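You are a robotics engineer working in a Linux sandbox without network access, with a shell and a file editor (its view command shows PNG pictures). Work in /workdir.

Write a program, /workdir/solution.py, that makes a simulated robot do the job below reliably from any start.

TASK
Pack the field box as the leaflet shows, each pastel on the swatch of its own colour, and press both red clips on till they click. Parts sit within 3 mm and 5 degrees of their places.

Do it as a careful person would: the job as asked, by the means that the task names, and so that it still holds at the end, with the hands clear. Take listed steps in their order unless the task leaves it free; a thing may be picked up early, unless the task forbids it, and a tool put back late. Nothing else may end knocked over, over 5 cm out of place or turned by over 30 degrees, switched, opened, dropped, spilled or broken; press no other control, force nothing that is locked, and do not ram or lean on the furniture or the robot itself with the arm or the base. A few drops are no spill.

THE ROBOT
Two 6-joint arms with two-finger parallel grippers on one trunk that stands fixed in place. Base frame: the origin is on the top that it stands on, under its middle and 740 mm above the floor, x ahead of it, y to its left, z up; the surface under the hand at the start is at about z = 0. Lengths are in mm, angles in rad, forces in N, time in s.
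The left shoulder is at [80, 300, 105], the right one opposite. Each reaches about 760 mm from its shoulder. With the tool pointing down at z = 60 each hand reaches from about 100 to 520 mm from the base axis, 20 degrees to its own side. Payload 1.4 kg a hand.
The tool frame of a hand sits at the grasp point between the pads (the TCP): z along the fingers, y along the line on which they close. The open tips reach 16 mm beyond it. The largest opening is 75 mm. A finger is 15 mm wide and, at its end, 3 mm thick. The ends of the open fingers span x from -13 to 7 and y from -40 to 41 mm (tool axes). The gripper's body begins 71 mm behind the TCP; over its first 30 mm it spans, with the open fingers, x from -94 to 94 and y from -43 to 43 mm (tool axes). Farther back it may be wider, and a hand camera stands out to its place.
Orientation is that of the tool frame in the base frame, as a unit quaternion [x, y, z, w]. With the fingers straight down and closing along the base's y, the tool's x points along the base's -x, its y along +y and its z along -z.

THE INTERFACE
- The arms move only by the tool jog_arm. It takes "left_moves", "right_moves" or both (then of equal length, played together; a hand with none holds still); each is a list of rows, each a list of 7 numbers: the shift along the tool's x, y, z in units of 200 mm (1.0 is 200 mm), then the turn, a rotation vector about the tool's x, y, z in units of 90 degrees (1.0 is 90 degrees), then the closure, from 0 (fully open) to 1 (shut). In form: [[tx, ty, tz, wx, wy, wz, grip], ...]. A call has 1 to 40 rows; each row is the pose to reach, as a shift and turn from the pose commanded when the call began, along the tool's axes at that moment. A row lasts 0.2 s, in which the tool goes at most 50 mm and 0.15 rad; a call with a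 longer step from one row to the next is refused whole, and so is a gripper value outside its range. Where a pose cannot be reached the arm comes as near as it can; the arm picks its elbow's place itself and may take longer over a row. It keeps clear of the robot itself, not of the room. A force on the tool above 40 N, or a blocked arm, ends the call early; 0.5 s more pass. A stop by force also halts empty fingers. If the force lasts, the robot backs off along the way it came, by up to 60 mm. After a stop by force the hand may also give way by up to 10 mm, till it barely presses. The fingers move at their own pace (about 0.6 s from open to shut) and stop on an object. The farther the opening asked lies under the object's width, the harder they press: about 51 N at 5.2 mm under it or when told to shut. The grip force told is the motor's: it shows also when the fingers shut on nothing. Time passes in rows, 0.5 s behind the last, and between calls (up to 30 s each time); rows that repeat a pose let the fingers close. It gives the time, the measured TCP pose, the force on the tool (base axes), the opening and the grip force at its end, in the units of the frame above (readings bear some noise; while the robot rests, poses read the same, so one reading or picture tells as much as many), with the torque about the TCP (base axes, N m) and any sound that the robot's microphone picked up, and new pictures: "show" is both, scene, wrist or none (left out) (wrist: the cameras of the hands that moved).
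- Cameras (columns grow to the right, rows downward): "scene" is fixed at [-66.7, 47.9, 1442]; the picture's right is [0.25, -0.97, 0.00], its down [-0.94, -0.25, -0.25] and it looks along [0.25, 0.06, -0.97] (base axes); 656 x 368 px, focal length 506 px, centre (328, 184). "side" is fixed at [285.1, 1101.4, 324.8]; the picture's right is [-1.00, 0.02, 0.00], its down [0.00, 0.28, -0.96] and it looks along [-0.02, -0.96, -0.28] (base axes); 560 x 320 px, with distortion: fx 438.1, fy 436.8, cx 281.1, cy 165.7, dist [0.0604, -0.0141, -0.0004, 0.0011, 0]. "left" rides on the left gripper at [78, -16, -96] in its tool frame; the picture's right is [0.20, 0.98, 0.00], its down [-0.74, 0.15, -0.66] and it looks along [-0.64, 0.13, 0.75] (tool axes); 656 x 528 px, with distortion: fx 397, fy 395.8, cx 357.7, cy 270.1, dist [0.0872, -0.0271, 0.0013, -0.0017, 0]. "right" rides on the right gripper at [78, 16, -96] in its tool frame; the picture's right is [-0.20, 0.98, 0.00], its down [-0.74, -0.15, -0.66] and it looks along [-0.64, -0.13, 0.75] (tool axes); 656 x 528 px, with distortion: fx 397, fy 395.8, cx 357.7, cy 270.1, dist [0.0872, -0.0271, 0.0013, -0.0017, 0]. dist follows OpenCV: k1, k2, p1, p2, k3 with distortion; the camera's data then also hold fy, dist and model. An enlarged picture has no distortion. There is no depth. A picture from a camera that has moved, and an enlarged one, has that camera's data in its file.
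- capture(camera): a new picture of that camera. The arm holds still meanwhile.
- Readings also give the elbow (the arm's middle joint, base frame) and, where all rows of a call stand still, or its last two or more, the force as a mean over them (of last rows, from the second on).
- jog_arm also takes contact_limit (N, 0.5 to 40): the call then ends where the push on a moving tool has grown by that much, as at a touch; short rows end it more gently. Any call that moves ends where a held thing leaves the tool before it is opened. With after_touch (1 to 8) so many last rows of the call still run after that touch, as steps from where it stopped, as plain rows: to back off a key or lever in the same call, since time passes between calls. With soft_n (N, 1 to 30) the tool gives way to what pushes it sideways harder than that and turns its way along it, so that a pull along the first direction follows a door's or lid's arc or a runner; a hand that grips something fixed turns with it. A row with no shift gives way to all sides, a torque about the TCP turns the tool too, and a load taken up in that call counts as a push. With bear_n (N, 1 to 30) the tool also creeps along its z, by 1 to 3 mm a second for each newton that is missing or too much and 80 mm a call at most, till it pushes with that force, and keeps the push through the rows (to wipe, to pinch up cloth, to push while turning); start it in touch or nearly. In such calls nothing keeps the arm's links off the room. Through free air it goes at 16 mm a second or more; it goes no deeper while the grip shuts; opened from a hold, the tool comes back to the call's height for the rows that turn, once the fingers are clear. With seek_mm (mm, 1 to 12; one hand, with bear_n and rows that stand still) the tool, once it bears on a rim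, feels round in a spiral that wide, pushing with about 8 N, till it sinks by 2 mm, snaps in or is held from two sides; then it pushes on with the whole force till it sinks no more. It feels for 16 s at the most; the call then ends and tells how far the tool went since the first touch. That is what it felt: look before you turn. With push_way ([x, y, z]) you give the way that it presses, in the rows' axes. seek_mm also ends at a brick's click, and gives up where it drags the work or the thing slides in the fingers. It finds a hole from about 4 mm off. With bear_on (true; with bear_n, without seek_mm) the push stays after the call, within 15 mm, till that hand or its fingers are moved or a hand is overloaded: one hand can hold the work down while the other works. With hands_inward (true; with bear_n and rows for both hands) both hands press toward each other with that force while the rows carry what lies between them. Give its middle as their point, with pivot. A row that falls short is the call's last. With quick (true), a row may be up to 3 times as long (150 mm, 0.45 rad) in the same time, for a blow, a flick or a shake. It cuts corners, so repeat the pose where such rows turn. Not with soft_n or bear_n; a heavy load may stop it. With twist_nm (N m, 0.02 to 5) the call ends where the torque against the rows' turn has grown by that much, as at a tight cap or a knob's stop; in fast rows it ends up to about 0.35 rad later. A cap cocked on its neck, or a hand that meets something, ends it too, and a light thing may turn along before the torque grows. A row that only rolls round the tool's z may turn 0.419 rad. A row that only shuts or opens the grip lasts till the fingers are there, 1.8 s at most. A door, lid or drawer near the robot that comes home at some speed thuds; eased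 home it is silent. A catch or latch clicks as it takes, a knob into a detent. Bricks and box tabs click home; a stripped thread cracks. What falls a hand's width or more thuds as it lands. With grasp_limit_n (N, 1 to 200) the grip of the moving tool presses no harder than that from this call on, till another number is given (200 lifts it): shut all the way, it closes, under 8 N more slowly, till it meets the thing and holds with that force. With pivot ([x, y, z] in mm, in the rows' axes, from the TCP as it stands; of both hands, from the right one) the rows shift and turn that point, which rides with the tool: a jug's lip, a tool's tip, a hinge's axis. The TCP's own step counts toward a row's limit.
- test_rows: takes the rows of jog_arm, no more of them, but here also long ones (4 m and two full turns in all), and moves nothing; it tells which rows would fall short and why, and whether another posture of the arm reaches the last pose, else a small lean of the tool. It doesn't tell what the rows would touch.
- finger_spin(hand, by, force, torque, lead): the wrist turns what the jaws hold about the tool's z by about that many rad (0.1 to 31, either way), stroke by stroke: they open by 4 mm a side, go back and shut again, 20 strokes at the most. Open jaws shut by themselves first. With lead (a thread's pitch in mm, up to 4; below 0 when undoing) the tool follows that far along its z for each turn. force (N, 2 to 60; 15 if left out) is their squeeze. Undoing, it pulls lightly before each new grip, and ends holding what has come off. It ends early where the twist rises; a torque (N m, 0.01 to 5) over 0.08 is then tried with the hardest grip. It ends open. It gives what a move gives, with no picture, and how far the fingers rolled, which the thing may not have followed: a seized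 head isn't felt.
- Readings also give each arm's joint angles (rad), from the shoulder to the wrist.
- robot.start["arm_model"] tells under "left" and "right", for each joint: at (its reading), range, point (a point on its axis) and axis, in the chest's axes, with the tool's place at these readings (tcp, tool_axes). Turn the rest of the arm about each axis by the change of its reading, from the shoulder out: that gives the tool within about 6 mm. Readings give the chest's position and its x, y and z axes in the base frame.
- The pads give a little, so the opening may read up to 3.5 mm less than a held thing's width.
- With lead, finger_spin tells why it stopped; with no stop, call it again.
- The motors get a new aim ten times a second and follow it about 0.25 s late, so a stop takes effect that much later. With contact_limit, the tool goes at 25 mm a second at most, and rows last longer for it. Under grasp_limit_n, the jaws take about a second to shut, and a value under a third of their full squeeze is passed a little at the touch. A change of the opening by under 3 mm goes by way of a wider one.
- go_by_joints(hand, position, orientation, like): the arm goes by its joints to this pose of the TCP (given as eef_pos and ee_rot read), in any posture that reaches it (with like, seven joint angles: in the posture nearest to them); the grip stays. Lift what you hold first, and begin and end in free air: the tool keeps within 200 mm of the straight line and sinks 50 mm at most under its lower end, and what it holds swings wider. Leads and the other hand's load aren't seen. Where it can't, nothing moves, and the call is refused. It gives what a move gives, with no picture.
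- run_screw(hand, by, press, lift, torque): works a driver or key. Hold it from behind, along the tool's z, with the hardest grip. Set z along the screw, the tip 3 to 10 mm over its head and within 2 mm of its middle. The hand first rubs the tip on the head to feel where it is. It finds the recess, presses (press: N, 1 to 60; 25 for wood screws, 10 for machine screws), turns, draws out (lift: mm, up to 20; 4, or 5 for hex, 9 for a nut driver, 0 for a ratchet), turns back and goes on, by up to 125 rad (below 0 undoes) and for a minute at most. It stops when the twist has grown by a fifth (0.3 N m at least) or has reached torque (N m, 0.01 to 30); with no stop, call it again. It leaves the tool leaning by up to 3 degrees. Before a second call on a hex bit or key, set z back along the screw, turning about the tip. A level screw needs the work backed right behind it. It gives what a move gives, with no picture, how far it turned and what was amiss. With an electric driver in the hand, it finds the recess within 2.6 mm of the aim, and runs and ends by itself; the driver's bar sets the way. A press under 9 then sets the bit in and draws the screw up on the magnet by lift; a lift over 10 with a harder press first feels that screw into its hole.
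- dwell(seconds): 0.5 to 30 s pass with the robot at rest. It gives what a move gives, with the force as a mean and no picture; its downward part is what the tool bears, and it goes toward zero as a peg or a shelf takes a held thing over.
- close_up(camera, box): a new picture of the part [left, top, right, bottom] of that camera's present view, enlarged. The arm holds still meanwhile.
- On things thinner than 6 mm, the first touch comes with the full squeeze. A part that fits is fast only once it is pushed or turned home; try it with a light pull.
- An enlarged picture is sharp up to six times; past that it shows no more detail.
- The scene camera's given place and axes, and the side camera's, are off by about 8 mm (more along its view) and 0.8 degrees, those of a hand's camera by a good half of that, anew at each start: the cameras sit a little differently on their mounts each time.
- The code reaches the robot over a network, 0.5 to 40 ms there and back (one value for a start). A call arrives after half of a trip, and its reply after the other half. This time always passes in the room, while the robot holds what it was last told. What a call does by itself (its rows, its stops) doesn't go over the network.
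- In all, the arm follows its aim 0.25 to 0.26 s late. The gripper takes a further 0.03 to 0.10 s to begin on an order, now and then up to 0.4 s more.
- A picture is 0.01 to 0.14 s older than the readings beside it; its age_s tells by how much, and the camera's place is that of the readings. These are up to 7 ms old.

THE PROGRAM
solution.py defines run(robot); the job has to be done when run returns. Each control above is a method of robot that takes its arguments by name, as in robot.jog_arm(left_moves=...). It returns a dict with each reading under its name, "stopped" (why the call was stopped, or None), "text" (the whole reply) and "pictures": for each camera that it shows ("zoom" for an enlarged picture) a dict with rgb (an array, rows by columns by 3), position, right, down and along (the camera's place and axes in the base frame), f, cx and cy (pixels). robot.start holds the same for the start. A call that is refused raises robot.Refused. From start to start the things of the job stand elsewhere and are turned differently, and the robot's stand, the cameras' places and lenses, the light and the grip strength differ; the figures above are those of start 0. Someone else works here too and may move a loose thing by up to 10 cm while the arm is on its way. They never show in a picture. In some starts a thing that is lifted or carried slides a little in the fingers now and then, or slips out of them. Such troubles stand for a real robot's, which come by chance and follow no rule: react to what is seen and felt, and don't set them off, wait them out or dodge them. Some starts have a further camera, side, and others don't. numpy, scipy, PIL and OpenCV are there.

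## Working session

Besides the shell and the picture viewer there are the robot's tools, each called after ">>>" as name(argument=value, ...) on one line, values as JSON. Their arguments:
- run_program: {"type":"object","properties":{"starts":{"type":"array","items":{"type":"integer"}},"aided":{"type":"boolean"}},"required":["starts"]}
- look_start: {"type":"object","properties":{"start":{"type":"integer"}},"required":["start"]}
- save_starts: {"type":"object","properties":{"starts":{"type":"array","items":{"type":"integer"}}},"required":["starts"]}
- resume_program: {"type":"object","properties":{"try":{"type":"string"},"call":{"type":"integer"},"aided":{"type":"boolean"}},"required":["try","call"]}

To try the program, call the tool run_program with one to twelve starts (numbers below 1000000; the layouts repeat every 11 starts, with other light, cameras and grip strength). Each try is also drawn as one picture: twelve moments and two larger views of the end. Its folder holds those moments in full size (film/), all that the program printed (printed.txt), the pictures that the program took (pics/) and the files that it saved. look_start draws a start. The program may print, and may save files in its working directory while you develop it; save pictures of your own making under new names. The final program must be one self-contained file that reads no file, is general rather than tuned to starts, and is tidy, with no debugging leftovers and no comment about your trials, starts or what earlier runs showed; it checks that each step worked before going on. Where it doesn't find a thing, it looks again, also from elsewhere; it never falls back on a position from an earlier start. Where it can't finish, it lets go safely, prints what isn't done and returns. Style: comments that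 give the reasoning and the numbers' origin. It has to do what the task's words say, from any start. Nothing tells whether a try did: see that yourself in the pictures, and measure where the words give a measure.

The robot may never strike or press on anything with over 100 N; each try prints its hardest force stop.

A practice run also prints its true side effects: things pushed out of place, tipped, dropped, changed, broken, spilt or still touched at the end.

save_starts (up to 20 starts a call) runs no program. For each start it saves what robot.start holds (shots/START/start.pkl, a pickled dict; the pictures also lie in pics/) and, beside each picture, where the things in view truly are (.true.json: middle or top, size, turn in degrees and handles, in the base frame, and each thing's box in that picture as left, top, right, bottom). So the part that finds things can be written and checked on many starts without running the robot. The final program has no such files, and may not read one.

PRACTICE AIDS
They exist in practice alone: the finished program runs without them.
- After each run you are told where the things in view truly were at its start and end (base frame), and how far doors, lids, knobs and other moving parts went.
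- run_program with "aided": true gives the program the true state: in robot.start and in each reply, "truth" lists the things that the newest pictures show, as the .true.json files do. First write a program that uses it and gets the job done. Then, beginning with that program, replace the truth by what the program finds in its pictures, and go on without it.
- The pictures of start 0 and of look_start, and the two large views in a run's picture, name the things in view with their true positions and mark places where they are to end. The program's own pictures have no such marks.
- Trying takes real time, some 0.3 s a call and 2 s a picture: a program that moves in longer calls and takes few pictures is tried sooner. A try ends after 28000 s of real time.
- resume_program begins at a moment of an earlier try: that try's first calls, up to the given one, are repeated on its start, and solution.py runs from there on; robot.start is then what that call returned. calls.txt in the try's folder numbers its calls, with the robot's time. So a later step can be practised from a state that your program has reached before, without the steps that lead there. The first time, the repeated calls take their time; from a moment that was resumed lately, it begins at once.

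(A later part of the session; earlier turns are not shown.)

```bash
cd /workdir; ls; ls runs | tail -15; cat dev/ov.sh; dev/ov.sh 030 | cut -c1-220 | head -120
```

```text
__pycache__
build.sh
dev
env.sh
mont.py
pics
runs
shots
solution.py
src
start0
v
026_start43
026_start44
029_start43
030_start45
030_start46
030_start47
030_start48
030_start49
030_start50
030_start51
030_start52
030_start53
030_start54
030_start55
030_start56
#!/bin/bash
# overview of a run: setbacks, surveys with missing parts, sounds, doubtful seats
for r in "$@"; do for d in /workdir/runs/$r*; do echo "== $(basename $d) $(tail -2 $d/printed.txt | tr '\n' ' ' | cut -c1-150)"; awk '/SETBACK|SOUND|Traceback|Error|MISSED|HUNT/ {print substr($0,1,110)} /survey box/ && !/missing \[\]/ && !/divider 1.*divider 2.*pink/ {print substr($0,1,140)} /SEATED/ {if ($NF>1.9) print}' $d/trace.txt; done; done
== 030_start45 All is packed, and both clips have clicked. calls 378 real 1715 cpu 150 
== 030_start46 All is packed, and both clips have clicked. calls 477 real 2172 cpu 200 
[89] MISSED divider 1 1.6 30.1
[92] MISSED divider 1 3.8 30.8
[95] MISSED divider 1 1.7 30.9
[235] SETBACK the box is not where it was
[299] MISSED green pastel 3.8 9.9
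[301] MISSED green pastel 3.0 9.8
== 030_start47 All is packed, and both clips have clicked. calls 439 real 2021 cpu 174 
[149] MISSED purple pastel 1.9 6.4
[151] MISSED purple pastel 1.9 7.0
[154] MISSED purple pastel 1.9 7.2
[249] SEATED black pastel 3.6
[249] SETBACK the black pastel does not sit right
[266] MISSED black pastel 1.1 5.7
[428] MISSED clip 2 1.8 17.8
== 030_start48 All is packed, and both clips have clicked. calls 472 real 2144 cpu 202 
[73] SETBACK the pink pastel is not where it was
[261] SETBACK the right arm was stopped: stopped in row 7 (right hand): the held thing left the tool; the comm
[305] SEATED brown pastel 2.1
[332] MISSED white pastel 1.5 6.8
[334] MISSED white pastel 1.6 6.5
[336] MISSED white pastel 1.4 6.6
== 030_start49 All is packed, and both clips have clicked. calls 470 real 2069 cpu 220 
[115] SETBACK the left arm was stopped: out of reach
[129] SETBACK the left arm was stopped: out of reach
[146] SETBACK the left arm was stopped: out of reach
== 030_start50 All is packed, and both clips have clicked. calls 466 real 2033 cpu 178 
[52] MISSED divider 1 2.6 28.3
[55] MISSED divider 1 1.6 26.9
[58] MISSED divider 1 2.8 29.5
[159] SETBACK the left arm was stopped: stopped in row 8 (left hand): the held thing left the tool; the comman
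[241] SETBACK the left arm was stopped: stopped in row 8 (left hand): the held thing left the tool; the comman
[294] MISSED black pastel 1.0 6.0
== 030_start51 All is packed, and both clips have clicked. calls 388 real 1756 cpu 152 
[204] MISSED green pastel 1.3 5.4
== 030_start52 Not packed: purple pastel, blue pastel, teal pastel, green pastel, black pastel, brown pastel, grey pastel, white pastel, cover 1, cover 2, cover 3, c
[187] SETBACK the right arm was stopped: out of reach
[191] SETBACK the right arm was stopped: out of reach
[195] SETBACK the right arm was stopped: out of reach
[199] SETBACK the right arm was stopped: out of reach
[203] SETBACK the right arm was stopped: out of reach
[207] SETBACK the right arm was stopped: out of reach
[211] SETBACK the right arm was stopped: out of reach
[215] SETBACK the right arm was stopped: out of reach
[219] SETBACK the right arm was stopped: out of reach
[223] SETBACK the right arm was stopped: out of reach
[227] SETBACK the right arm was stopped: out of reach
[231] SETBACK the right arm was stopped: out of reach
[235] SETBACK the right arm was stopped: out of reach
[239] SETBACK the right arm was stopped: out of reach
[243] SETBACK the right arm was stopped: out of reach
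[247] SETBACK the right arm was stopped: out of reach
[251] SETBACK the right arm was stopped: out of reach
[255] SETBACK the right arm was stopped: out of reach
[259] SETBACK the right arm was stopped: out of reach
[263] SETBACK the right arm was stopped: out of reach
[267] SETBACK the right arm was stopped: out of reach
[271] SETBACK the right arm was stopped: out of reach
[275] SETBACK the right arm was stopped: out of reach
[279] SETBACK the right arm was stopped: out of reach
[283] SETBACK the right arm was stopped: out of reach
[287] SETBACK the right arm was stopped: out of reach
[291] SETBACK the right arm was stopped: out of reach
[295] SETBACK the right arm was stopped: out of reach
[299] SETBACK the right arm was stopped: out of reach
[303] SETBACK the right arm was stopped: out of reach
[307] SETBACK the right arm was stopped: out of reach
[311] SETBACK the right arm was stopped: out of reach
[315] SETBACK the right arm was stopped: out of reach
[319] SETBACK the right arm was stopped: out of reach
[323] SETBACK the right arm was stopped: out of reach
[327] SETBACK the right arm was stopped: out of reach
[331] SETBACK the right arm was stopped: out of reach
[335] SETBACK the right arm was stopped: out of reach
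[339] SETBACK the right arm was stopped: out of reach
[343] SETBACK the right arm was stopped: out of reach
[347] SETBACK the right arm was stopped: out of reach
[351] SETBACK the right arm was stopped: out of reach
[355] SETBACK the right arm was stopped: out of reach
[359] SETBACK the right arm was stopped: out of reach
[363] SETBACK the right arm was stopped: out of reach
[367] SETBACK the right arm was stopped: out of reach
[371] SETBACK the right arm was stopped: out of reach
[375] SETBACK the right arm was stopped: out of reach
[379] SETBACK the right arm was stopped: out of reach
[383] SETBACK the right arm was stopped: out of reach
[387] SETBACK the right arm was stopped: out of reach
[391] SETBACK the right arm was stopped: out of reach
[395] SETBACK the right arm was stopped: out of reach
[399] SETBACK the right arm was stopped: out of reach
[403] SETBACK the right arm was stopped: out of reach
[407] SETBACK the right arm was stopped: out of reach
[411] SETBACK the right arm was stopped: out of reach
[415] SETBACK the right arm was stopped: out of reach
[419] SETBACK the right arm was stopped: out of reach
[423] SETBACK the right arm was stopped: out of reach
[427] SETBACK the right arm was stopped: out of reach
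[431] SETBACK the right arm was stopped: out of reach
[435] SETBACK the right arm was stopped: out of reach
[439] SETBACK the right arm was stopped: out of reach
[443] SETBACK the right arm was stopped: out of reach
[447] SETBACK the right arm was stopped: out of reach
[451] SETBACK the right arm was stopped: out of reach
[455] SETBACK the right arm was stopped: out of reach
[459] SETBACK the right arm was stopped: out of reach
[463] SETBACK the right arm was stopped: out of reach
[467] SETBACK the right arm was stopped: out of reach
[471] SETBACK the right arm was stopped: out of reach
[475] SETBACK the right arm was stopped: out of reach
[479] SETBACK the right arm was stopped: out of reach
[483] SETBACK the right arm was stopped: out of reach
[487] SETBACK the right arm was stopped: out of reach
[491] SETBACK the right arm was stopped: out of reach
[495] SETBACK the right arm was stopped: out of reach
[499] SETBACK the right arm was stopped: out of reach
[503] SETBACK the right arm was stopped: out of reach
[507] SETBACK the right arm was stopped: out of reach
[511] SETBACK the right arm was stopped: out of reach
[515] SETBACK the right arm was stopped: out of reach
```

```bash
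cd /workdir; wc -l src/*; cat src/e_arm*
```

```text
   86 src/a_geom.py
  163 src/b_kit.py
  253 src/c_fit.py
  319 src/d_find.py
  278 src/e_arm.py
  162 src/f_plan.py
  163 src/g_job.py
  457 src/h_work.py
 1881 total
# ---------------------------------------------------------------- the arms
# Joints are counted alike for both arms: swing about the base's z, three pitch joints, the
# wrist's sideways tilt and its roll. The lengths and ranges are those of the robot's arm_model.

UPPER, FORE, WRIST, HAND = 264, (245, 0, 60), 74, (-44, 0, -166.3)
LOWEST = np.array([-2.55, -1.5, 0.07, -1.5, -1.5, -2.03])
HIGHEST = np.array([2.55, 2.02, 3.02, 1.515, 1.5, 2.03])


def forward(base, q):
    """The tool's pose at these joint angles."""
    T = pose(base, rot([0, 0, q[0]])) @ pose((20, 0, 0), rot([0, q[1], 0]))
    T = T @ pose((0, 0, UPPER), rot([0, q[2] - np.pi / 2, 0])) @ pose(FORE, rot([0, q[3] - np.pi / 2, 0]))
    return T @ pose((0, 0, -WRIST), rot([q[4], 0, 0]) @ rot([0, 0, q[5]])) @ pose(HAND) @ DOWN


def inverse(base, T):
    """The joint angles for a tool pose, elbow up and whatever their ranges; None if too far."""
    wrist = T @ DOWN @ pose(-np.array(HAND))
    x, y, z = wrist[:3, 3] - base
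    swing = np.arctan2(y, x)
    M = rot([0, 0, -swing]) @ wrist[:3, :3]
    pitch = np.arctan2(M[0, 2], M[2, 2])
    out, up = np.hypot(x, y) - 20 + WRIST * np.sin(pitch), z + WRIST * np.cos(pitch)
    fore, span = np.linalg.norm(FORE), np.hypot(out, up)
    bend = (UPPER ** 2 + fore ** 2 - span ** 2) / (2 * UPPER * fore)
    if abs(bend) > 0.92:        # a straighter elbow gains 10 mm of reach and loses the aim
        return None
    shoulder = np.arctan2(out, up) - np.arccos((UPPER ** 2 + span ** 2 - fore ** 2) / (2 * UPPER * span))
    elbow = np.pi - np.arccos(bend) + np.arctan2(FORE[2], FORE[0])
    return np.array([swing, shoulder, elbow, pitch - shoulder - elbow + np.pi,
                     np.arcsin(np.clip(-M[1, 2], -1, 1)), np.arctan2(M[1, 0], M[1, 1])])


def between(A, B, step):
    """Poses on the straight way from A to B, B included, at most `step` mm or 0.1 rad apart."""
    d = gap(A, B)
    count = int(max(np.linalg.norm(d[:3]) / step, np.linalg.norm(d[3:]) / 0.1)) + 1
    return [A @ nudge(d * k / count) for k in range(1, count + 1)]


def finger_edges(view, T, opening):
    """The outline of both fingers, for the tool at T."""
    eye = apply(inv(T), view.T[:3, 3])
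    points, along, outward = [], [], []
    for side in (-1, 1):
        outline, middle = finger(FINGER, side, opening), finger((-3, 3, -8), side, opening)
        for a, b in [*zip(outline[:2], outline[1:3]), *zip(outline[4:], outline[5:])]:
            count = int(np.linalg.norm(b - a) / 1.5)
            for p in np.linspace(a, b, count + 2)[1:-1]:
                normal = unit(np.cross(b - a, eye - p))
                points.append(p)
                along.append(unit(b - a))
                outward.append(normal * np.sign(normal @ (p - middle)))
    inner = np.tile(np.array(FINGER_GREY, float), (len(points), 1))
    return Edges(view, T, np.array(points), np.array(along), np.array(outward), inner, inner * np.nan)


class Arm:
    """One arm with its hand and camera. Poses given and returned are true ones, as far as the
    calibration knows: the true joint angles are the readings plus `offsets`."""

    # Friction stops each joint about this much short of its aim. Aims that swing to both sides
    # by a little more leave it on the mark instead. The signs keep the swing mostly level.
    FRICTION = np.array([0.004, 0.008, -0.008, 0.005, 0.004, 0.005])

    def __init__(self, robot, name):
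        self.robot, self.name = robot, name
        self.side = 1 if name == 'left' else -1
        self.base = np.array([60, 300 * self.side, 105.0])
        self.offsets, self.gain = np.zeros(6), np.ones(3)
        self.clicked = False            # whether the clip that it last took has snapped and stayed on
        self.clicks = 0                 # all snaps heard while it moved, less the pops
        self.take(robot.start)
        self.aim = self.read.copy()     # the readings last asked for
        self.sag = np.zeros(6)          # what has to be added to an aim for the arm to get there
        self.sent = None                # the angles last commanded, while they are known
        self.closure = 0.0
        self.cruise = 100               # how high the hand and its load keep while getting about
        self.part, self.width = None, 0         # what it holds, and how wide that is
        self.taken, self.held = None, None      # its pose in the tool when taken, and at present
        self.box = None                 # where the box is by this arm's own measure
        self.mount = inv(forward(self.base, self.read)) @ camera_pose(robot.start['pictures'][name])

    def take(self, reply):
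        q = reply[self.name + '_joint angles']
        self.read = np.array([-self.side * q[0], q[1], q[3], q[4],
                              self.side * (q[5] - np.pi / 2), self.side * q[6]])
        self.opening = reply[self.name + '_grip_width']
        self.reply = reply
        snaps, pops = (str(reply.get('heard')).count(sound) for sound in ('snap', 'pop'))
        self.clicked = (self.clicked or snaps > 0) and not pops     # a clip pops as it comes loose
        self.clicks += snaps - pops

    def tool(self, read=None):
        return forward(self.base, (self.read if read is None else read) + self.offsets)

    def body(self, q, opening):
        """Points on the hand, and on the wrist's motor, which stands out and does not roll."""
        return np.vstack([apply(self.tool(q), hand_points(opening)),
                          apply(self.tool(np.r_[q[:5], 0]), grid([-145, -110], [-35, 0, 35], [-110, -175]))])

    def view(self):
        """The picture that came with the last reply."""
        view = View.of(self.reply['pictures'][self.name], self.tool() @ self.mount, self.gain)
        view.hide(self.tool(), hand_solids(self.opening))
        return view

    def joints(self, T, slack=0.0):
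        """The readings that put the tool at T, or None where it cannot go."""
        q = inverse(self.base, T)
        if q is None:
            return None
        q -= self.offsets
        slack = slack * np.array([1, 1, 1, 0.3, 1, 1])
        return q if (q > LOWEST + slack).all() and (q < HIGHEST - slack).all() else None

    def near(self, T):
        """The readings for T, with the fingers leaning outward as far as need be: the last pitch
        joint ends its range when a hand that points down is high or far out."""
        axis = unit(np.cross(T[:3, 3] - self.base, [0, 0, 1]))
        for angle in np.radians(np.arange(0, 60, 0.5)):
            q = inverse(self.base, pose(T[:3, 3], rot(axis * angle) @ T[:3, :3]))
            if q is not None and q[3] - self.offsets[3] < HIGHEST[3]:
                return (q - self.offsets).clip(LOWEST, HIGHEST)
        raise Setback(f'the {self.name} arm does not reach that far')

    def lifted(self, q):
        """These readings, raised till the hand and its load are at cruising height."""
        points = hand_points(40)
        if self.part:
            points = np.vstack([points, *apply(self.held, corners(self.part.blocks))])
        T = self.tool(q)
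        for _ in range(4):
            low = self.cruise - apply(self.tool(q), points)[:, 2].min()
            if low > 2:
                T = pose((0, 0, low)) @ T
                q = self.near(T)
        return q

    def short_steps(self, a, b):
        step = gap(forward(self.base, a), forward(self.base, b))
        if np.linalg.norm(step[:3]) < 47 and np.linalg.norm(step[3:]) < 0.14:
            return [b]
        return self.short_steps(a, (a + b) / 2) + self.short_steps((a + b) / 2, b)

    def rows(self, aims):
        start, rows, last = forward(self.base, self.sent), [], np.zeros(3)
        for q in aims:
            shift, spin = np.split(gap(start, forward(self.base, q)), 2)
            # Past half a turn the rotation vector must go on growing, not flip over.
            last = min(spin, spin - 2 * np.pi * unit(spin), key=lambda r: np.linalg.norm(r - last))
            rows.append([*map(float, shift / 200), *map(float, last * 2 / np.pi), float(self.closure)])
        return {self.name + '_moves': rows}

    def sync(self):
        """Rows count from the pose last commanded, which is not told at the start or after a
        stop. So command one outright: the present one."""
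        self.aim, self.sent = self.read.copy(), (self.read + self.sag).clip(LOWEST, HIGHEST)
        T = forward(self.base, self.sent)
        try:
            self.take(self.robot.go_by_joints(hand=self.name, position=T[:3, 3].tolist(),
                                              orientation=Rotation.from_matrix(T[:3, :3]).as_quat().tolist()))
        except self.robot.Refused:
            pass        # the command then lies within some mm of it, which settling takes up

    def send(self, aims, **options):
        self.take(self.robot.jog_arm(**self.rows(aims), **options))
        stopped = self.reply['stopped'] or ('out of reach' in self.reply['text'] and 'out of reach')
        if stopped:
            self.sync()
            raise Setback(f'the {self.name} arm was stopped: {stopped}')
        self.sent = aims[-1]
        if self.part and not self.holding():
            raise Setback(f'the {self.part.name} has left the fingers')

    def holding(self):
        """Whether the part is between the fingers; the pads give by up to 3.5 mm."""
        return self.opening > self.width - 4.5

    def drive(self, path, look=False):
        """Go through these readings."""
        aims = [self.sent]
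        for q in path:
            aims += self.short_steps(aims[-1], (q + self.sag).clip(LOWEST - 0.01, HIGHEST + 0.01))
        for k in range(1, len(aims), 26):       # a call's turn stays under half a turn
            self.send(aims[k:k + 26], show='wrist' if look and k + 26 >= len(aims) else 'none')
        self.aim = path[-1]

    def go(self, path, settle=False, look=False):
        """Drive through free air. To settle, as for a picture, is to end in the middle of the
        joints' play; what is then missing from the aim is sag."""
        goal, settle = path[-1], settle or look
        if settle:
            path = path + [goal + self.FRICTION * k for k in (1.5, -1.4, 1.2, -1, 0.7, -0.4, 0)]
        self.drive(path + [goal], look)
        if np.linalg.norm(gap(self.tool(), self.tool(goal))[:3]) > 25:
            self.sync()
            raise Setback(f'the {self.name} arm fell short of its aim')
        if settle:
            self.sag = (self.sag + 0.8 * (goal - self.read)).clip(-0.03, 0.03)

    def line(self, T, step=25, start=None):
        return [self.near(P) for P in between(self.tool(self.aim if start is None else start), T, step)]

    def way_out(self, q):
        """From these readings up to cruising height, then back to where a swing meets neither
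        the leaflets (beyond 400 mm) nor the trunk (more than 50 degrees inward)."""
        T, top = self.tool(q), self.tool(self.lifted(q))
        path = [q] + self.line(pose(top[:3, 3], T[:3, :3]), start=q)
        back = (self.base - T[:3, 3]) * [1, 1, 0]
        back *= max(1 - 400 / np.linalg.norm(back), 0)
        path += self.line(pose(back) @ top, 40, start=path[-1]) if back.any() else []
        if path[-1][0] * self.side < -0.87:
            path.append(np.r_[-0.87 * self.side, path[-1][1:]])
        return path

    def way_to(self, goal):
        """A path of readings that stays at cruising height between its ends."""
        shift = self.tool(goal)[:3, 3] - self.tool(self.aim)[:3, 3]
        if np.linalg.norm(shift[:2]) < 25 and abs(goal - self.aim)[[0, 4, 5]].max() < 0.3:
            return self.line(self.tool(goal))
        out, down = self.way_out(self.aim), self.way_out(goal)[::-1]
        count = int((abs(down[0] - out[-1]) / [0.09, 0.09, 0.09, 0.09, 0.12, 0.12]).max()) + 1
        return out[1:] + [self.lifted(q) for q in np.linspace(out[-1], down[0], count + 1)[1:-1]] + down

    def reaches(self, T):
        """Ask the robot whether it gets to T, and 3 mm beside it, without meeting itself."""
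        path = self.way_to(self.lifted(self.near(T)))
        path = path[::-(len(path) // 30 + 1)][::-1]         # 40 rows at the most
        path += [self.near(pose(3 * shift) @ T) for shift in np.vstack([np.eye(3), -np.eye(3)])]
        rows = self.rows([(q + self.sag).clip(LOWEST, HIGHEST) for q in path])
        return 'fall short' not in self.robot.test_rows(**rows)['text']

    def travel(self, goal, **options):
        self.go(self.way_to(goal), **options)

    def rest(self, swing=0.95):
        """Swing outward by this angle, clear of the other arm and of the scene camera's view."""
        goal = self.lifted(np.array([swing * self.side, 0.25, 1.35, 1.45, 0, 0]))
        if abs(goal - self.aim)[:3].max() > 0.2:
            self.travel(goal)

    def rise(self):
        """Go straight up to cruising height."""
        self.go(self.line(pose(self.tool(self.lifted(self.aim))[:3, 3], self.tool(self.aim)[:3, :3])))

    def open_to(self, width):
        self.closure = max(1 - width / 75, 0)

    def grip(self, force=None):
        """Work the fingers alone: shut them with this force, or else bring them to `closure`.
        Only a row that leaves the tool where it is waits for them."""
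        options = {}
        if force:
            self.closure, options = 1.0, {'grasp_limit_n': force}
        for count in range(4):
            before = self.opening
            self.send([self.sent], **options)
            if count and abs(self.opening - before) < 1:
                break

    def fit_mount(self, pictures):
        """Find where the camera sits on the hand, from the fingers' outline in pictures taken
        with the hand open. The mount is off mostly along the view, so start at three depths."""
        views = [View.of(p, np.eye(4)) for p in pictures]
        guess, doubt = inv(self.mount), spread(5, 4, 5, 0.5, 0.5, 0.5)

        def edges(view, T):
            return finger_edges(view, T, 75)
        fits = [Fit([v], edges, pose((0, 0, depth)) @ guess, doubt, reach=6)
                for v in views[:2] for depth in (-10, 0, 10)]
        fit = Fit(views, edges, guess, doubt, start=max(fits, key=lambda f: f.support).T, reach=1.5)
        if fit.support > 0.5:
            self.mount = inv(fit.T)
        return fit.support > 0.5
```

```bash
cd /workdir; cat src/f_plan* src/g_job*
```

```text
# ---------------------------------------------------------------- choosing grasps

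TIP = np.array([-1, 0, 8])      # the middle of the fingertips' rounding, whose radius is 8
# What the robot keeps its hands away from, as test_rows tells: the trunk's foot and column,
# and each shoulder with its plate.
ROBOT = np.array([block(77, 77, (0, 39), FOAM), block(31, 31, (0, 700), FOAM)]
                 + [block((60 - x, 60 + x), (s * (300 - y), s * (300 + y)), (0, z), FOAM)
                    for x, y, z in ((72, 56, 160), (44, 135, 62)) for s in (-1, 1)])
REGRIP = 7                      # the cost of setting a part down and taking it anew


class Grasp:
    """A way to take a part. `held` is the part's pose in the tool frame once the pads have
    squared it up; `reach` is the tool's pose in the part's frame just before they close."""

    def __init__(self, part, side, along, pitch, lean, twist, play):
        self.side, self.pitch, self.play = side, pitch, play
        self.width = 2 * part.hold[3 if side % 180 else 4]
        middle = pose((0, 0, part.tip + 8)) @ turn(z=side) @ DOWN @ pose((along, 0, 0))
        hand = turn(y=pitch) @ pose(-TIP)
        self.held, self.reach = inv(middle @ hand), middle @ turn(x=lean, z=twist) @ hand
        self.opening = min(self.width + 2 * play + 0.3 * (abs(lean) + abs(twist)), 75)
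        self.cost = ((pitch / 12) ** 2 + (abs(lean) + abs(twist)) / 3 + 5 * (side % 180 != part.side)
                     + abs(along - part.along[0]) / 5 + 1.5 * (play < 7))


def grasps(part):
    """All ways to take a part, the plainest first. Only a pastel is light and short enough to
    be taken at a slant or askew."""
    if part.kind != 'pastel':
        options = grid(range(0, 360, 180 - part.side), part.along, [0, -10, 10, -20], [0], [0], [7, 4])
    else:
        pitches = [0, -10, 10, -20, 20, -30, 30, -38]
        options = np.vstack([grid([0, 180], part.along, pitches, [0], [0], [7, 4]),
                             grid([90, 270], [0], pitches, [0], [0], [7, 4]),
                             grid([0, 180], [0, 12], pitches, [-18, -9, 0, 9, 18], [-20, -10, 0, 10, 20], [7])])
    return sorted((Grasp(part, *o) for o in np.unique(options, axis=0)), key=lambda g: g.cost)


def crowding(room):
    """The cost of having only so many mm of room; the map is good to about 2."""
    return 0.1 * max(8 - room, 0) ** 2 + 4 * max(2 - room, 0)


class Scene:
    """What is known of where things are, and what follows for the arms."""

    def __init__(self):
        self.parts = kit()
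        self.grasps = {kind: grasps(p) for kind, p in {p.kind: p for p in self.parts}.items()}
        self.box, self.plan, self.racks = None, None, []
        self.shunned = {}       # extra cost for kinds of grasp that did not work

    def contents(self, kinds=KINDS):
        """The packed parts' blocks, in the box's frame."""
        return np.vstack([np.empty((0, 10))]
                         + [moved(p.blocks, p.seat) for p in self.parts if p.packed and p.kind in kinds])

    def box_in_colour(self):
        return np.vstack([BOX, self.contents()] + [moved(np.array([block(17, 6, (0, 0.1), swatch_colour(p))]), p.seat)
                                                   for p in self.parts if p.kind == 'pastel'])

    def things(self, but=None, box=BOX_HULL):
        """Pose and blocks of all that stands about, but for one part."""
        return [(self.box, np.vstack([box, self.contents()]))] + [(T, RACK) for T in self.racks] + [
            (p.T, p.blocks) for p in self.parts if p.T is not None and p is not but]

    def over_box(self, part):
        """The corners of a loose part that lie within the box's outline, in the box's frame."""
        points = apply(inv(self.box) @ part.T, corners(part.blocks)[0])
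        return points[(abs(points[:, :2]) < (144, 84)).all(1)]

    def in_box(self, part):
        return part.T is not None and (self.over_box(part)[:, 2] > FOAM_TOP).any()

    def pinned(self, part):
        """Whether the box rests on this part."""
        return part.T is not None and len(self.over_box(part)) > 0 and not self.in_box(part)

    def room(self, points, but=None):
        """How far these points keep from everything except the ground and one part."""
        middle = points.mean(0)
        span = np.linalg.norm(points - middle, axis=1).max()
        near = [(T, blocks) for T, blocks in self.things(but)
                if np.linalg.norm(T[:3, 3] - middle) < span + abs(blocks[:, :6]).max() * 1.3 + 40]
        robot = block_gap(points, np.eye(4), ROBOT)     # nearly always clear at 8 mm, never at -22
        return min([self.plan.clutter_gap(points), max(robot, 0.4 * robot + 4.8)]
                   + [block_gap(points, T, blocks) for T, blocks in near])

    def hand_cost(self, arm, T, opening, part, rise=12):
        """The cost of bringing the hand to T from above; infinite where the arm cannot."""
        q, above = arm.joints(T, 0.06), arm.joints(pose((0, 0, rise)) @ T, 0.03)
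        if q is None or above is None:
            return np.inf
        strain = max(3 - 25 * np.minimum(above - LOWEST, HIGHEST - above).min(), 0)
        points = arm.body(q, opening)
        sunk = max(min(part.T[2, 3] if part.T is not None else 9, BOARD_TOP) + 2 - points[:, 2].min(), 0)
        links = np.linspace(arm.base, T[:3, 3] + [0, 0, 200], 20)       # up to 45 mm to each side
        room = min(self.room(points, part), block_gap(links, np.eye(4), ROBOT[1:2]) - 42)
        return crowding(room) + 3 * sunk + strain if room > -4 else np.inf

    def seating(self, arm, part, held, width):
        """The cost of packing a part that is held so, and which way round to do it. Held at
        more of a slant, or the other way across, the camera judges it too poorly."""
        if -held[2, 2] < np.cos(np.radians(16)) or (abs(held[0, 0]) > 0.5) == bool(part.side):
            return np.inf, None
        seats = part.seat, part.seat @ turn(z=180)
        costs = [self.hand_cost(arm, self.box @ s @ inv(held), width + 6, part, part.entry + 8) for s in seats]
        return min(costs), seats[np.argmin(costs)]

    def options(self, part, arms):
        """Each arm and grasp that can lift a part, cheapest first, worked out as they are asked for."""
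        queue, order, onward = [], itertools.count(), {}
        for grasp in self.grasps[part.kind]:
            while queue and queue[0][0] <= grasp.cost:
                yield heapq.heappop(queue)[2:]
            for arm in arms:
                cost = grasp.cost + self.hand_cost(arm, part.T @ grasp.reach, grasp.opening, part)
                if cost < 80:
                    key = arm, grasp.held.tobytes()
                    if key not in onward:
                        onward[key] = min(self.seating(arm, part, grasp.held, grasp.width)[0] / 3, REGRIP)
                    cost += onward[key] + self.shunned.get((part, arm, grasp.side), 0)
                    heapq.heappush(queue, (cost, next(order), arm, grasp))
        yield from (option[2:] for option in sorted(queue))

    def lookout(self, arm, T, angles):
        """Readings at cruising height over T, with the hand turned by the handiest of these angles."""
        options = [arm.lifted(arm.near(T @ turn(z=angle) @ DOWN)) for angle in angles]
        return min(options, key=lambda q: crowding(self.room(arm.body(q, 75)))
                   + 5 * (abs(q[5]) > 2) + abs(q[5] - arm.aim[5]))

    def free_spot(self, arm, arms):
        """A pose on bare, even ground where this arm can set its part down and either arm can
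        take it up for packing; failing that, where the part came from."""
        part, area = arm.part, footprint(arm.part.blocks, 7)
        takers = [(g.cost + self.seating(a, part, g.held, g.width)[0] / 3, a, g)
                  for g in self.grasps[part.kind][:30] for a in arms]
        takers = sorted(takers, key=lambda t: t[0])[:6]
        spots = grid(np.arange(130, 491, 15), np.arange(-260, 561, 15))
        detour = np.linalg.norm(spots - self.box[:2, 3], axis=1) + 0.3 * np.linalg.norm(spots - arm.tool()[:2, 3], axis=1)
        best = 45, part.origin
        for rank, (x, y, yaw) in enumerate((*spot, yaw) for spot in spots[np.argsort(detour)] for yaw in range(0, 180, 30)):
            if rank / 300 > best[0]:
                break
            T = pose((x, y, 0)) @ turn(z=yaw)
            table, board = self.plan.ground_shares(apply(T, area))
            if max(table, board) < 0.97 or not self.plan.even(apply(T, area)):
                continue
            T[2, 3] = BOARD_TOP * (board > table)
            cost = rank / 300 + crowding(self.room(apply(T, area) + [0, 0, 12], part) - 3)
            if cost < best[0]:
                ways = T, T @ turn(z=180)
                costs = [self.hand_cost(arm, W @ inv(arm.held), arm.width + 12, part) for W in ways]
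                cost, T = cost + min(costs), ways[np.argmin(costs)]
            if cost < best[0]:
                cost += min([2 * REGRIP] + [more - takers[0][0] + self.hand_cost(taker, T @ g.reach, g.opening, part)
                                            for more, taker, g in takers if more < np.inf])
                best = min(best, (cost, T), key=lambda b: b[0])
        return best[1]


# ---------------------------------------------------------------- taking stock

class Survey(Scene):
    """Keeps the scene up to date with the scene camera, and the arms true to it."""

    def __init__(self, robot):
        super().__init__()
        self.robot, self.arms = robot, [Arm(robot, 'left'), Arm(robot, 'right')]
        self.fix = np.eye(4)        # corrects the scene camera's given pose

    def photograph(self, low, high, enlarged=True):
        """A plan of a region, from close-ups that have about the plan's own resolution."""
        picture = self.robot.capture(camera='scene')['pictures']['scene']
        whole = View.of(picture, self.fix @ camera_pose(picture))
        points = grid(*np.linspace(low, high, 30).T, [Plan.LEVEL])
        reach = np.min([np.linalg.norm(points - arm.base, axis=1) for arm in self.arms], 0)
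        pixels = whole.project(points[whole.sees(points) & (reach < 620)])
        full = np.array(whole.valid.shape[::-1])
        size = full * min(Plan.PIXEL * whole.focal[0] / whole.T[2, 3], 1)
        first, span = pixels.min(0), np.ptp(pixels, axis=0)
        count, views = np.ceil(span / (size - 6)), [whole]
        for index in grid(*map(np.arange, count)) if enlarged else []:
            corner = (first + span * (index + 0.5) / count - size / 2).clip(0, full - size)
            if ((pixels > corner) & (pixels < corner + size)).all(1).sum() > 3:
                reply = self.robot.close_up(camera='scene', box=[int(v) for v in (*corner, *(corner + size))])
                views.append(View.of(reply['pictures']['zoom'], whole.T))
        return Plan(views, low, high)

    def find_box(self, plan):
        """From straight above the box's height and tilt hardly show, so they stay as a hand has
        measured them unless others fit clearly better."""
        blocks = np.vstack([BOX, self.contents()])
        guesses = [T for _, T in plan.rectangles(np.array(block(144, 84, (0, RIM), WALNUT)), 5)]
        if self.box is not None:    # its ends look alike, and nobody turns it by a quarter turn
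            guesses = [T @ turn(z=180 * (T[:3, 0] @ self.box[:3, 0] < 0)) for T in guesses]
        fit = max((fit_blocks([plan], blocks, T, spread(3, 3, 4, 2, 2, 1), reach=5) for T in guesses),
                  key=lambda f: f.support)
        for T in [] if self.box is None else [self.box, levelled(fit.T, self.box)]:
            level = fit_blocks([plan], blocks, T, spread(3, 3, 0.2, 0.1, 0.1, 1))
            if level.support > max(fit.support - 0.1, 0.5):
                fit = level
                break
        if fit.support < 0.5:
            raise Setback('the box is not in sight')
        self.box = fit.T

    def read_swatches(self):
        """Turn the box's frame the leaflet's way round, and seat each pastel on its swatch.
        Where the colours leave a doubt of under two deviations, the leaflet decides."""
        pastels = [p for p in self.parts if p.kind == 'pastel']
        seen = np.array(swatch_colours(self.plan, self.box))
        costs = colour_distance(seen[:, None], np.array([swatch_colour(p) for p in pastels]))
        if np.trace(costs[::-1]) < np.trace(costs):
            self.box, costs = self.box @ turn(z=180), costs[::-1]
        order = linear_sum_assignment(costs - 2 * np.eye(len(pastels)))[1]
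        first = self.parts.index(pastels[0])
        for k, (x, y) in enumerate(POCKETS):
            self.parts[first + k] = pastels[order[k]]
            pastels[order[k]].seat = pose((x, y, SWATCH))

    def follow_box(self, plan):
        """Find the box anew, and with it whatever lies loose in it."""
        riders, before = [p for p in self.parts if self.in_box(p)], self.box
        self.find_box(plan)
        for part in riders:
            part.T = self.box @ inv(before) @ part.T
        for arm in self.arms:
            arm.box = self.box

    def survey(self, kinds=('cover', 'clip', 'divider', 'pastel'), wide=False):
        """Swing the arms out of view and find the box and the loose parts, big ones first so
        that their handles are not taken for pastels. The kit lies mostly to the left."""
        self.arms[0].rest(2.3)
        self.arms[1].rest()
        if self.box is None or wide:
            self.find_box(self.photograph((-20, -800), (740, 800), enlarged=False))
        middle, half = (0, 920) if wide else (self.box[1, 3] * 0.5 + 100, 640)
        self.plan = self.photograph((-160 if wide else -20, middle - half), (740, middle + half))
        self.follow_box(self.plan)
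        if kinds:
            self.plan.rule_out(self.box, BOX_HULL)
        for kind in kinds:
            parts = [p for p in self.parts if p.kind == kind and not p.packed and not self.in_box(p)]
            for part, T in zip(parts, sightings(self.plan, parts) if parts else []):
                if T is not None:       # else a hand will look where it was last seen
                    part.T = T
                    self.plan.rule_out(T, part.blocks)
        self.racks = self.racks or [p.T for p in self.parts if p.kind == 'divider' and p.T is not None]
        self.plan.map_clutter()

    def viewpoints(self, arm, count):
        """Readings from which this hand sees much of the box, as unlike each other as can be.
        The arm is not calibrated yet and may be 30 mm off, so they keep 45 mm clear."""
        points = apply(self.box, grid(np.linspace(-140, 140, 9), np.linspace(-80, 80, 5), [FOAM_TOP]))
        options = []
        for x, y, z, yaw, lean, tilt in grid(np.arange(-160, 161, 80), np.arange(-240, 241, 80), [115, 150],
                                             [-60, -30, 0, 30, 60], [0, -20], [-12, 0, 12]):
            place = np.r_[self.box[:2, 3] + [x, y], z]
            out = place - arm.base
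            T = pose(place) @ turn(z=np.degrees(np.arctan2(out[1], out[0]))) @ turn(x=tilt, y=lean) @ turn(z=yaw) @ DOWN
            q = arm.joints(T, 0.1)
            if q is not None and np.hypot(*out[:2]) > 150:
                p = apply(inv(T @ arm.mount), points)       # the fingers fill the picture's lower half
                seen = (abs(p[:, 0]) < 0.7 * p[:, 2]) & (abs(p[:, 1] / p[:, 2] + 0.3) < 0.35) & (p[:, 2] > 0)
                options.append((seen.mean(), q))
        most = max((share for share, _ in options), default=0)
        options = [q for share, q in sorted(options, key=lambda o: -o[0]) if share > 0.6 * most
                   and self.room(arm.body(q, 75)[::3]) > 45]
        chosen = options[:1]
        while len(chosen) < min(count, len(options)):
            chosen.append(max(options, key=lambda q: np.linalg.norm((q - chosen) * [2, 3, 3, 2, 2, 0.7], axis=1).min()))
        return chosen[:1] + sorted(chosen[1:], key=lambda q: q[5])

    def solve_offsets(self, sights, guess, doubt):
        """The joints' offsets and the box's pose that explain all (arm, readings, box in the
        camera's frame). Play and sag leave some 2 mm and 0.4 degrees unexplained."""
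        def misfit(x):
            box = guess @ nudge(x[12:])
            for arm, offsets in zip(self.arms, x[:12].reshape(2, 6)):
                arm.offsets = offsets
            return np.concatenate([x[:12] / 0.04, x[12:] / doubt] + [
                gap(box, arm.tool(q) @ arm.mount @ seen) / spread(2, 2, 2, 0.4, 0.4, 0.4) for arm, q, seen in sights])
        x = least_squares(misfit, np.zeros(18), x_scale=np.r_[[0.01] * 12, 3, 3, 3, [0.01] * 3], loss='soft_l1', f_scale=2).x
        misfit(x)
        self.box = guess @ nudge(x[12:])

    def calibrate(self):
        """Let both hands look at the box from several postures. That gives each joint's offset,
        each camera's mount and exposure, and the error in the scene camera's pose."""
        self.survey(kinds=())
        self.read_swatches()
        before, sights, doubt = self.box, [], spread(20, 20, 8, 2, 2, 1.5)
        for arm, count in zip(self.arms, (5, 4)):
            pictures, gains = [self.robot.start['pictures'][arm.name]], []
            arm.open_to(75)
            for q in self.viewpoints(arm, count):
                arm.travel(q, look=True)
                pictures.append(arm.reply['pictures'][arm.name])
                view = arm.view()
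                T = match_box(view, self.box, self.box_in_colour(), spread(25, 25, 15, 3, 3, 3) / (2 if gains else 1))
                view = View.of(pictures[-1], view.T, camera_gain(view, T))
                view.hide(arm.tool(), hand_solids(75))
                fit = fit_blocks([view], BOX, T, spread(2, 2, 5, 2, 2, 1), reach=5)
                if fit.support > 0.6:
                    gains.append(camera_gain(view, fit.T))
                    sights.append((arm, arm.read, inv(view.T) @ fit.T))
                    self.solve_offsets(sights, before, doubt)
            if len(gains) < 2 or not arm.fit_mount(pictures):
                raise Setback(f'the {arm.name} hand does not see the box or its own fingers')
            arm.gain = np.median(gains, 0)
            arm.rest()
        self.solve_offsets(sights, before, doubt)
        if self.box[2, 2] > np.cos(np.radians(2.5)):    # so nothing is under it: it lies on the board
            self.solve_offsets(sights, levelled(before, pose((0, 0, BOARD_TOP))), spread(20, 20, 0.7, 0.1, 0.1, 1.5))
        true, self.box = self.box, before
        self.find_box(self.photograph(before[:2, 3] - 280, before[:2, 3] + 280))
        if np.linalg.norm(self.box[:2, 3] - before[:2, 3]) > 5:
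            raise Setback('the box was moved meanwhile')
        middle = (0, 0, FOAM_TOP)
        change = pose(apply(true, middle)) @ turn(z=heading(true) - heading(before)) @ pose(-apply(before, middle))
        self.fix, self.box = change @ self.fix, true
```

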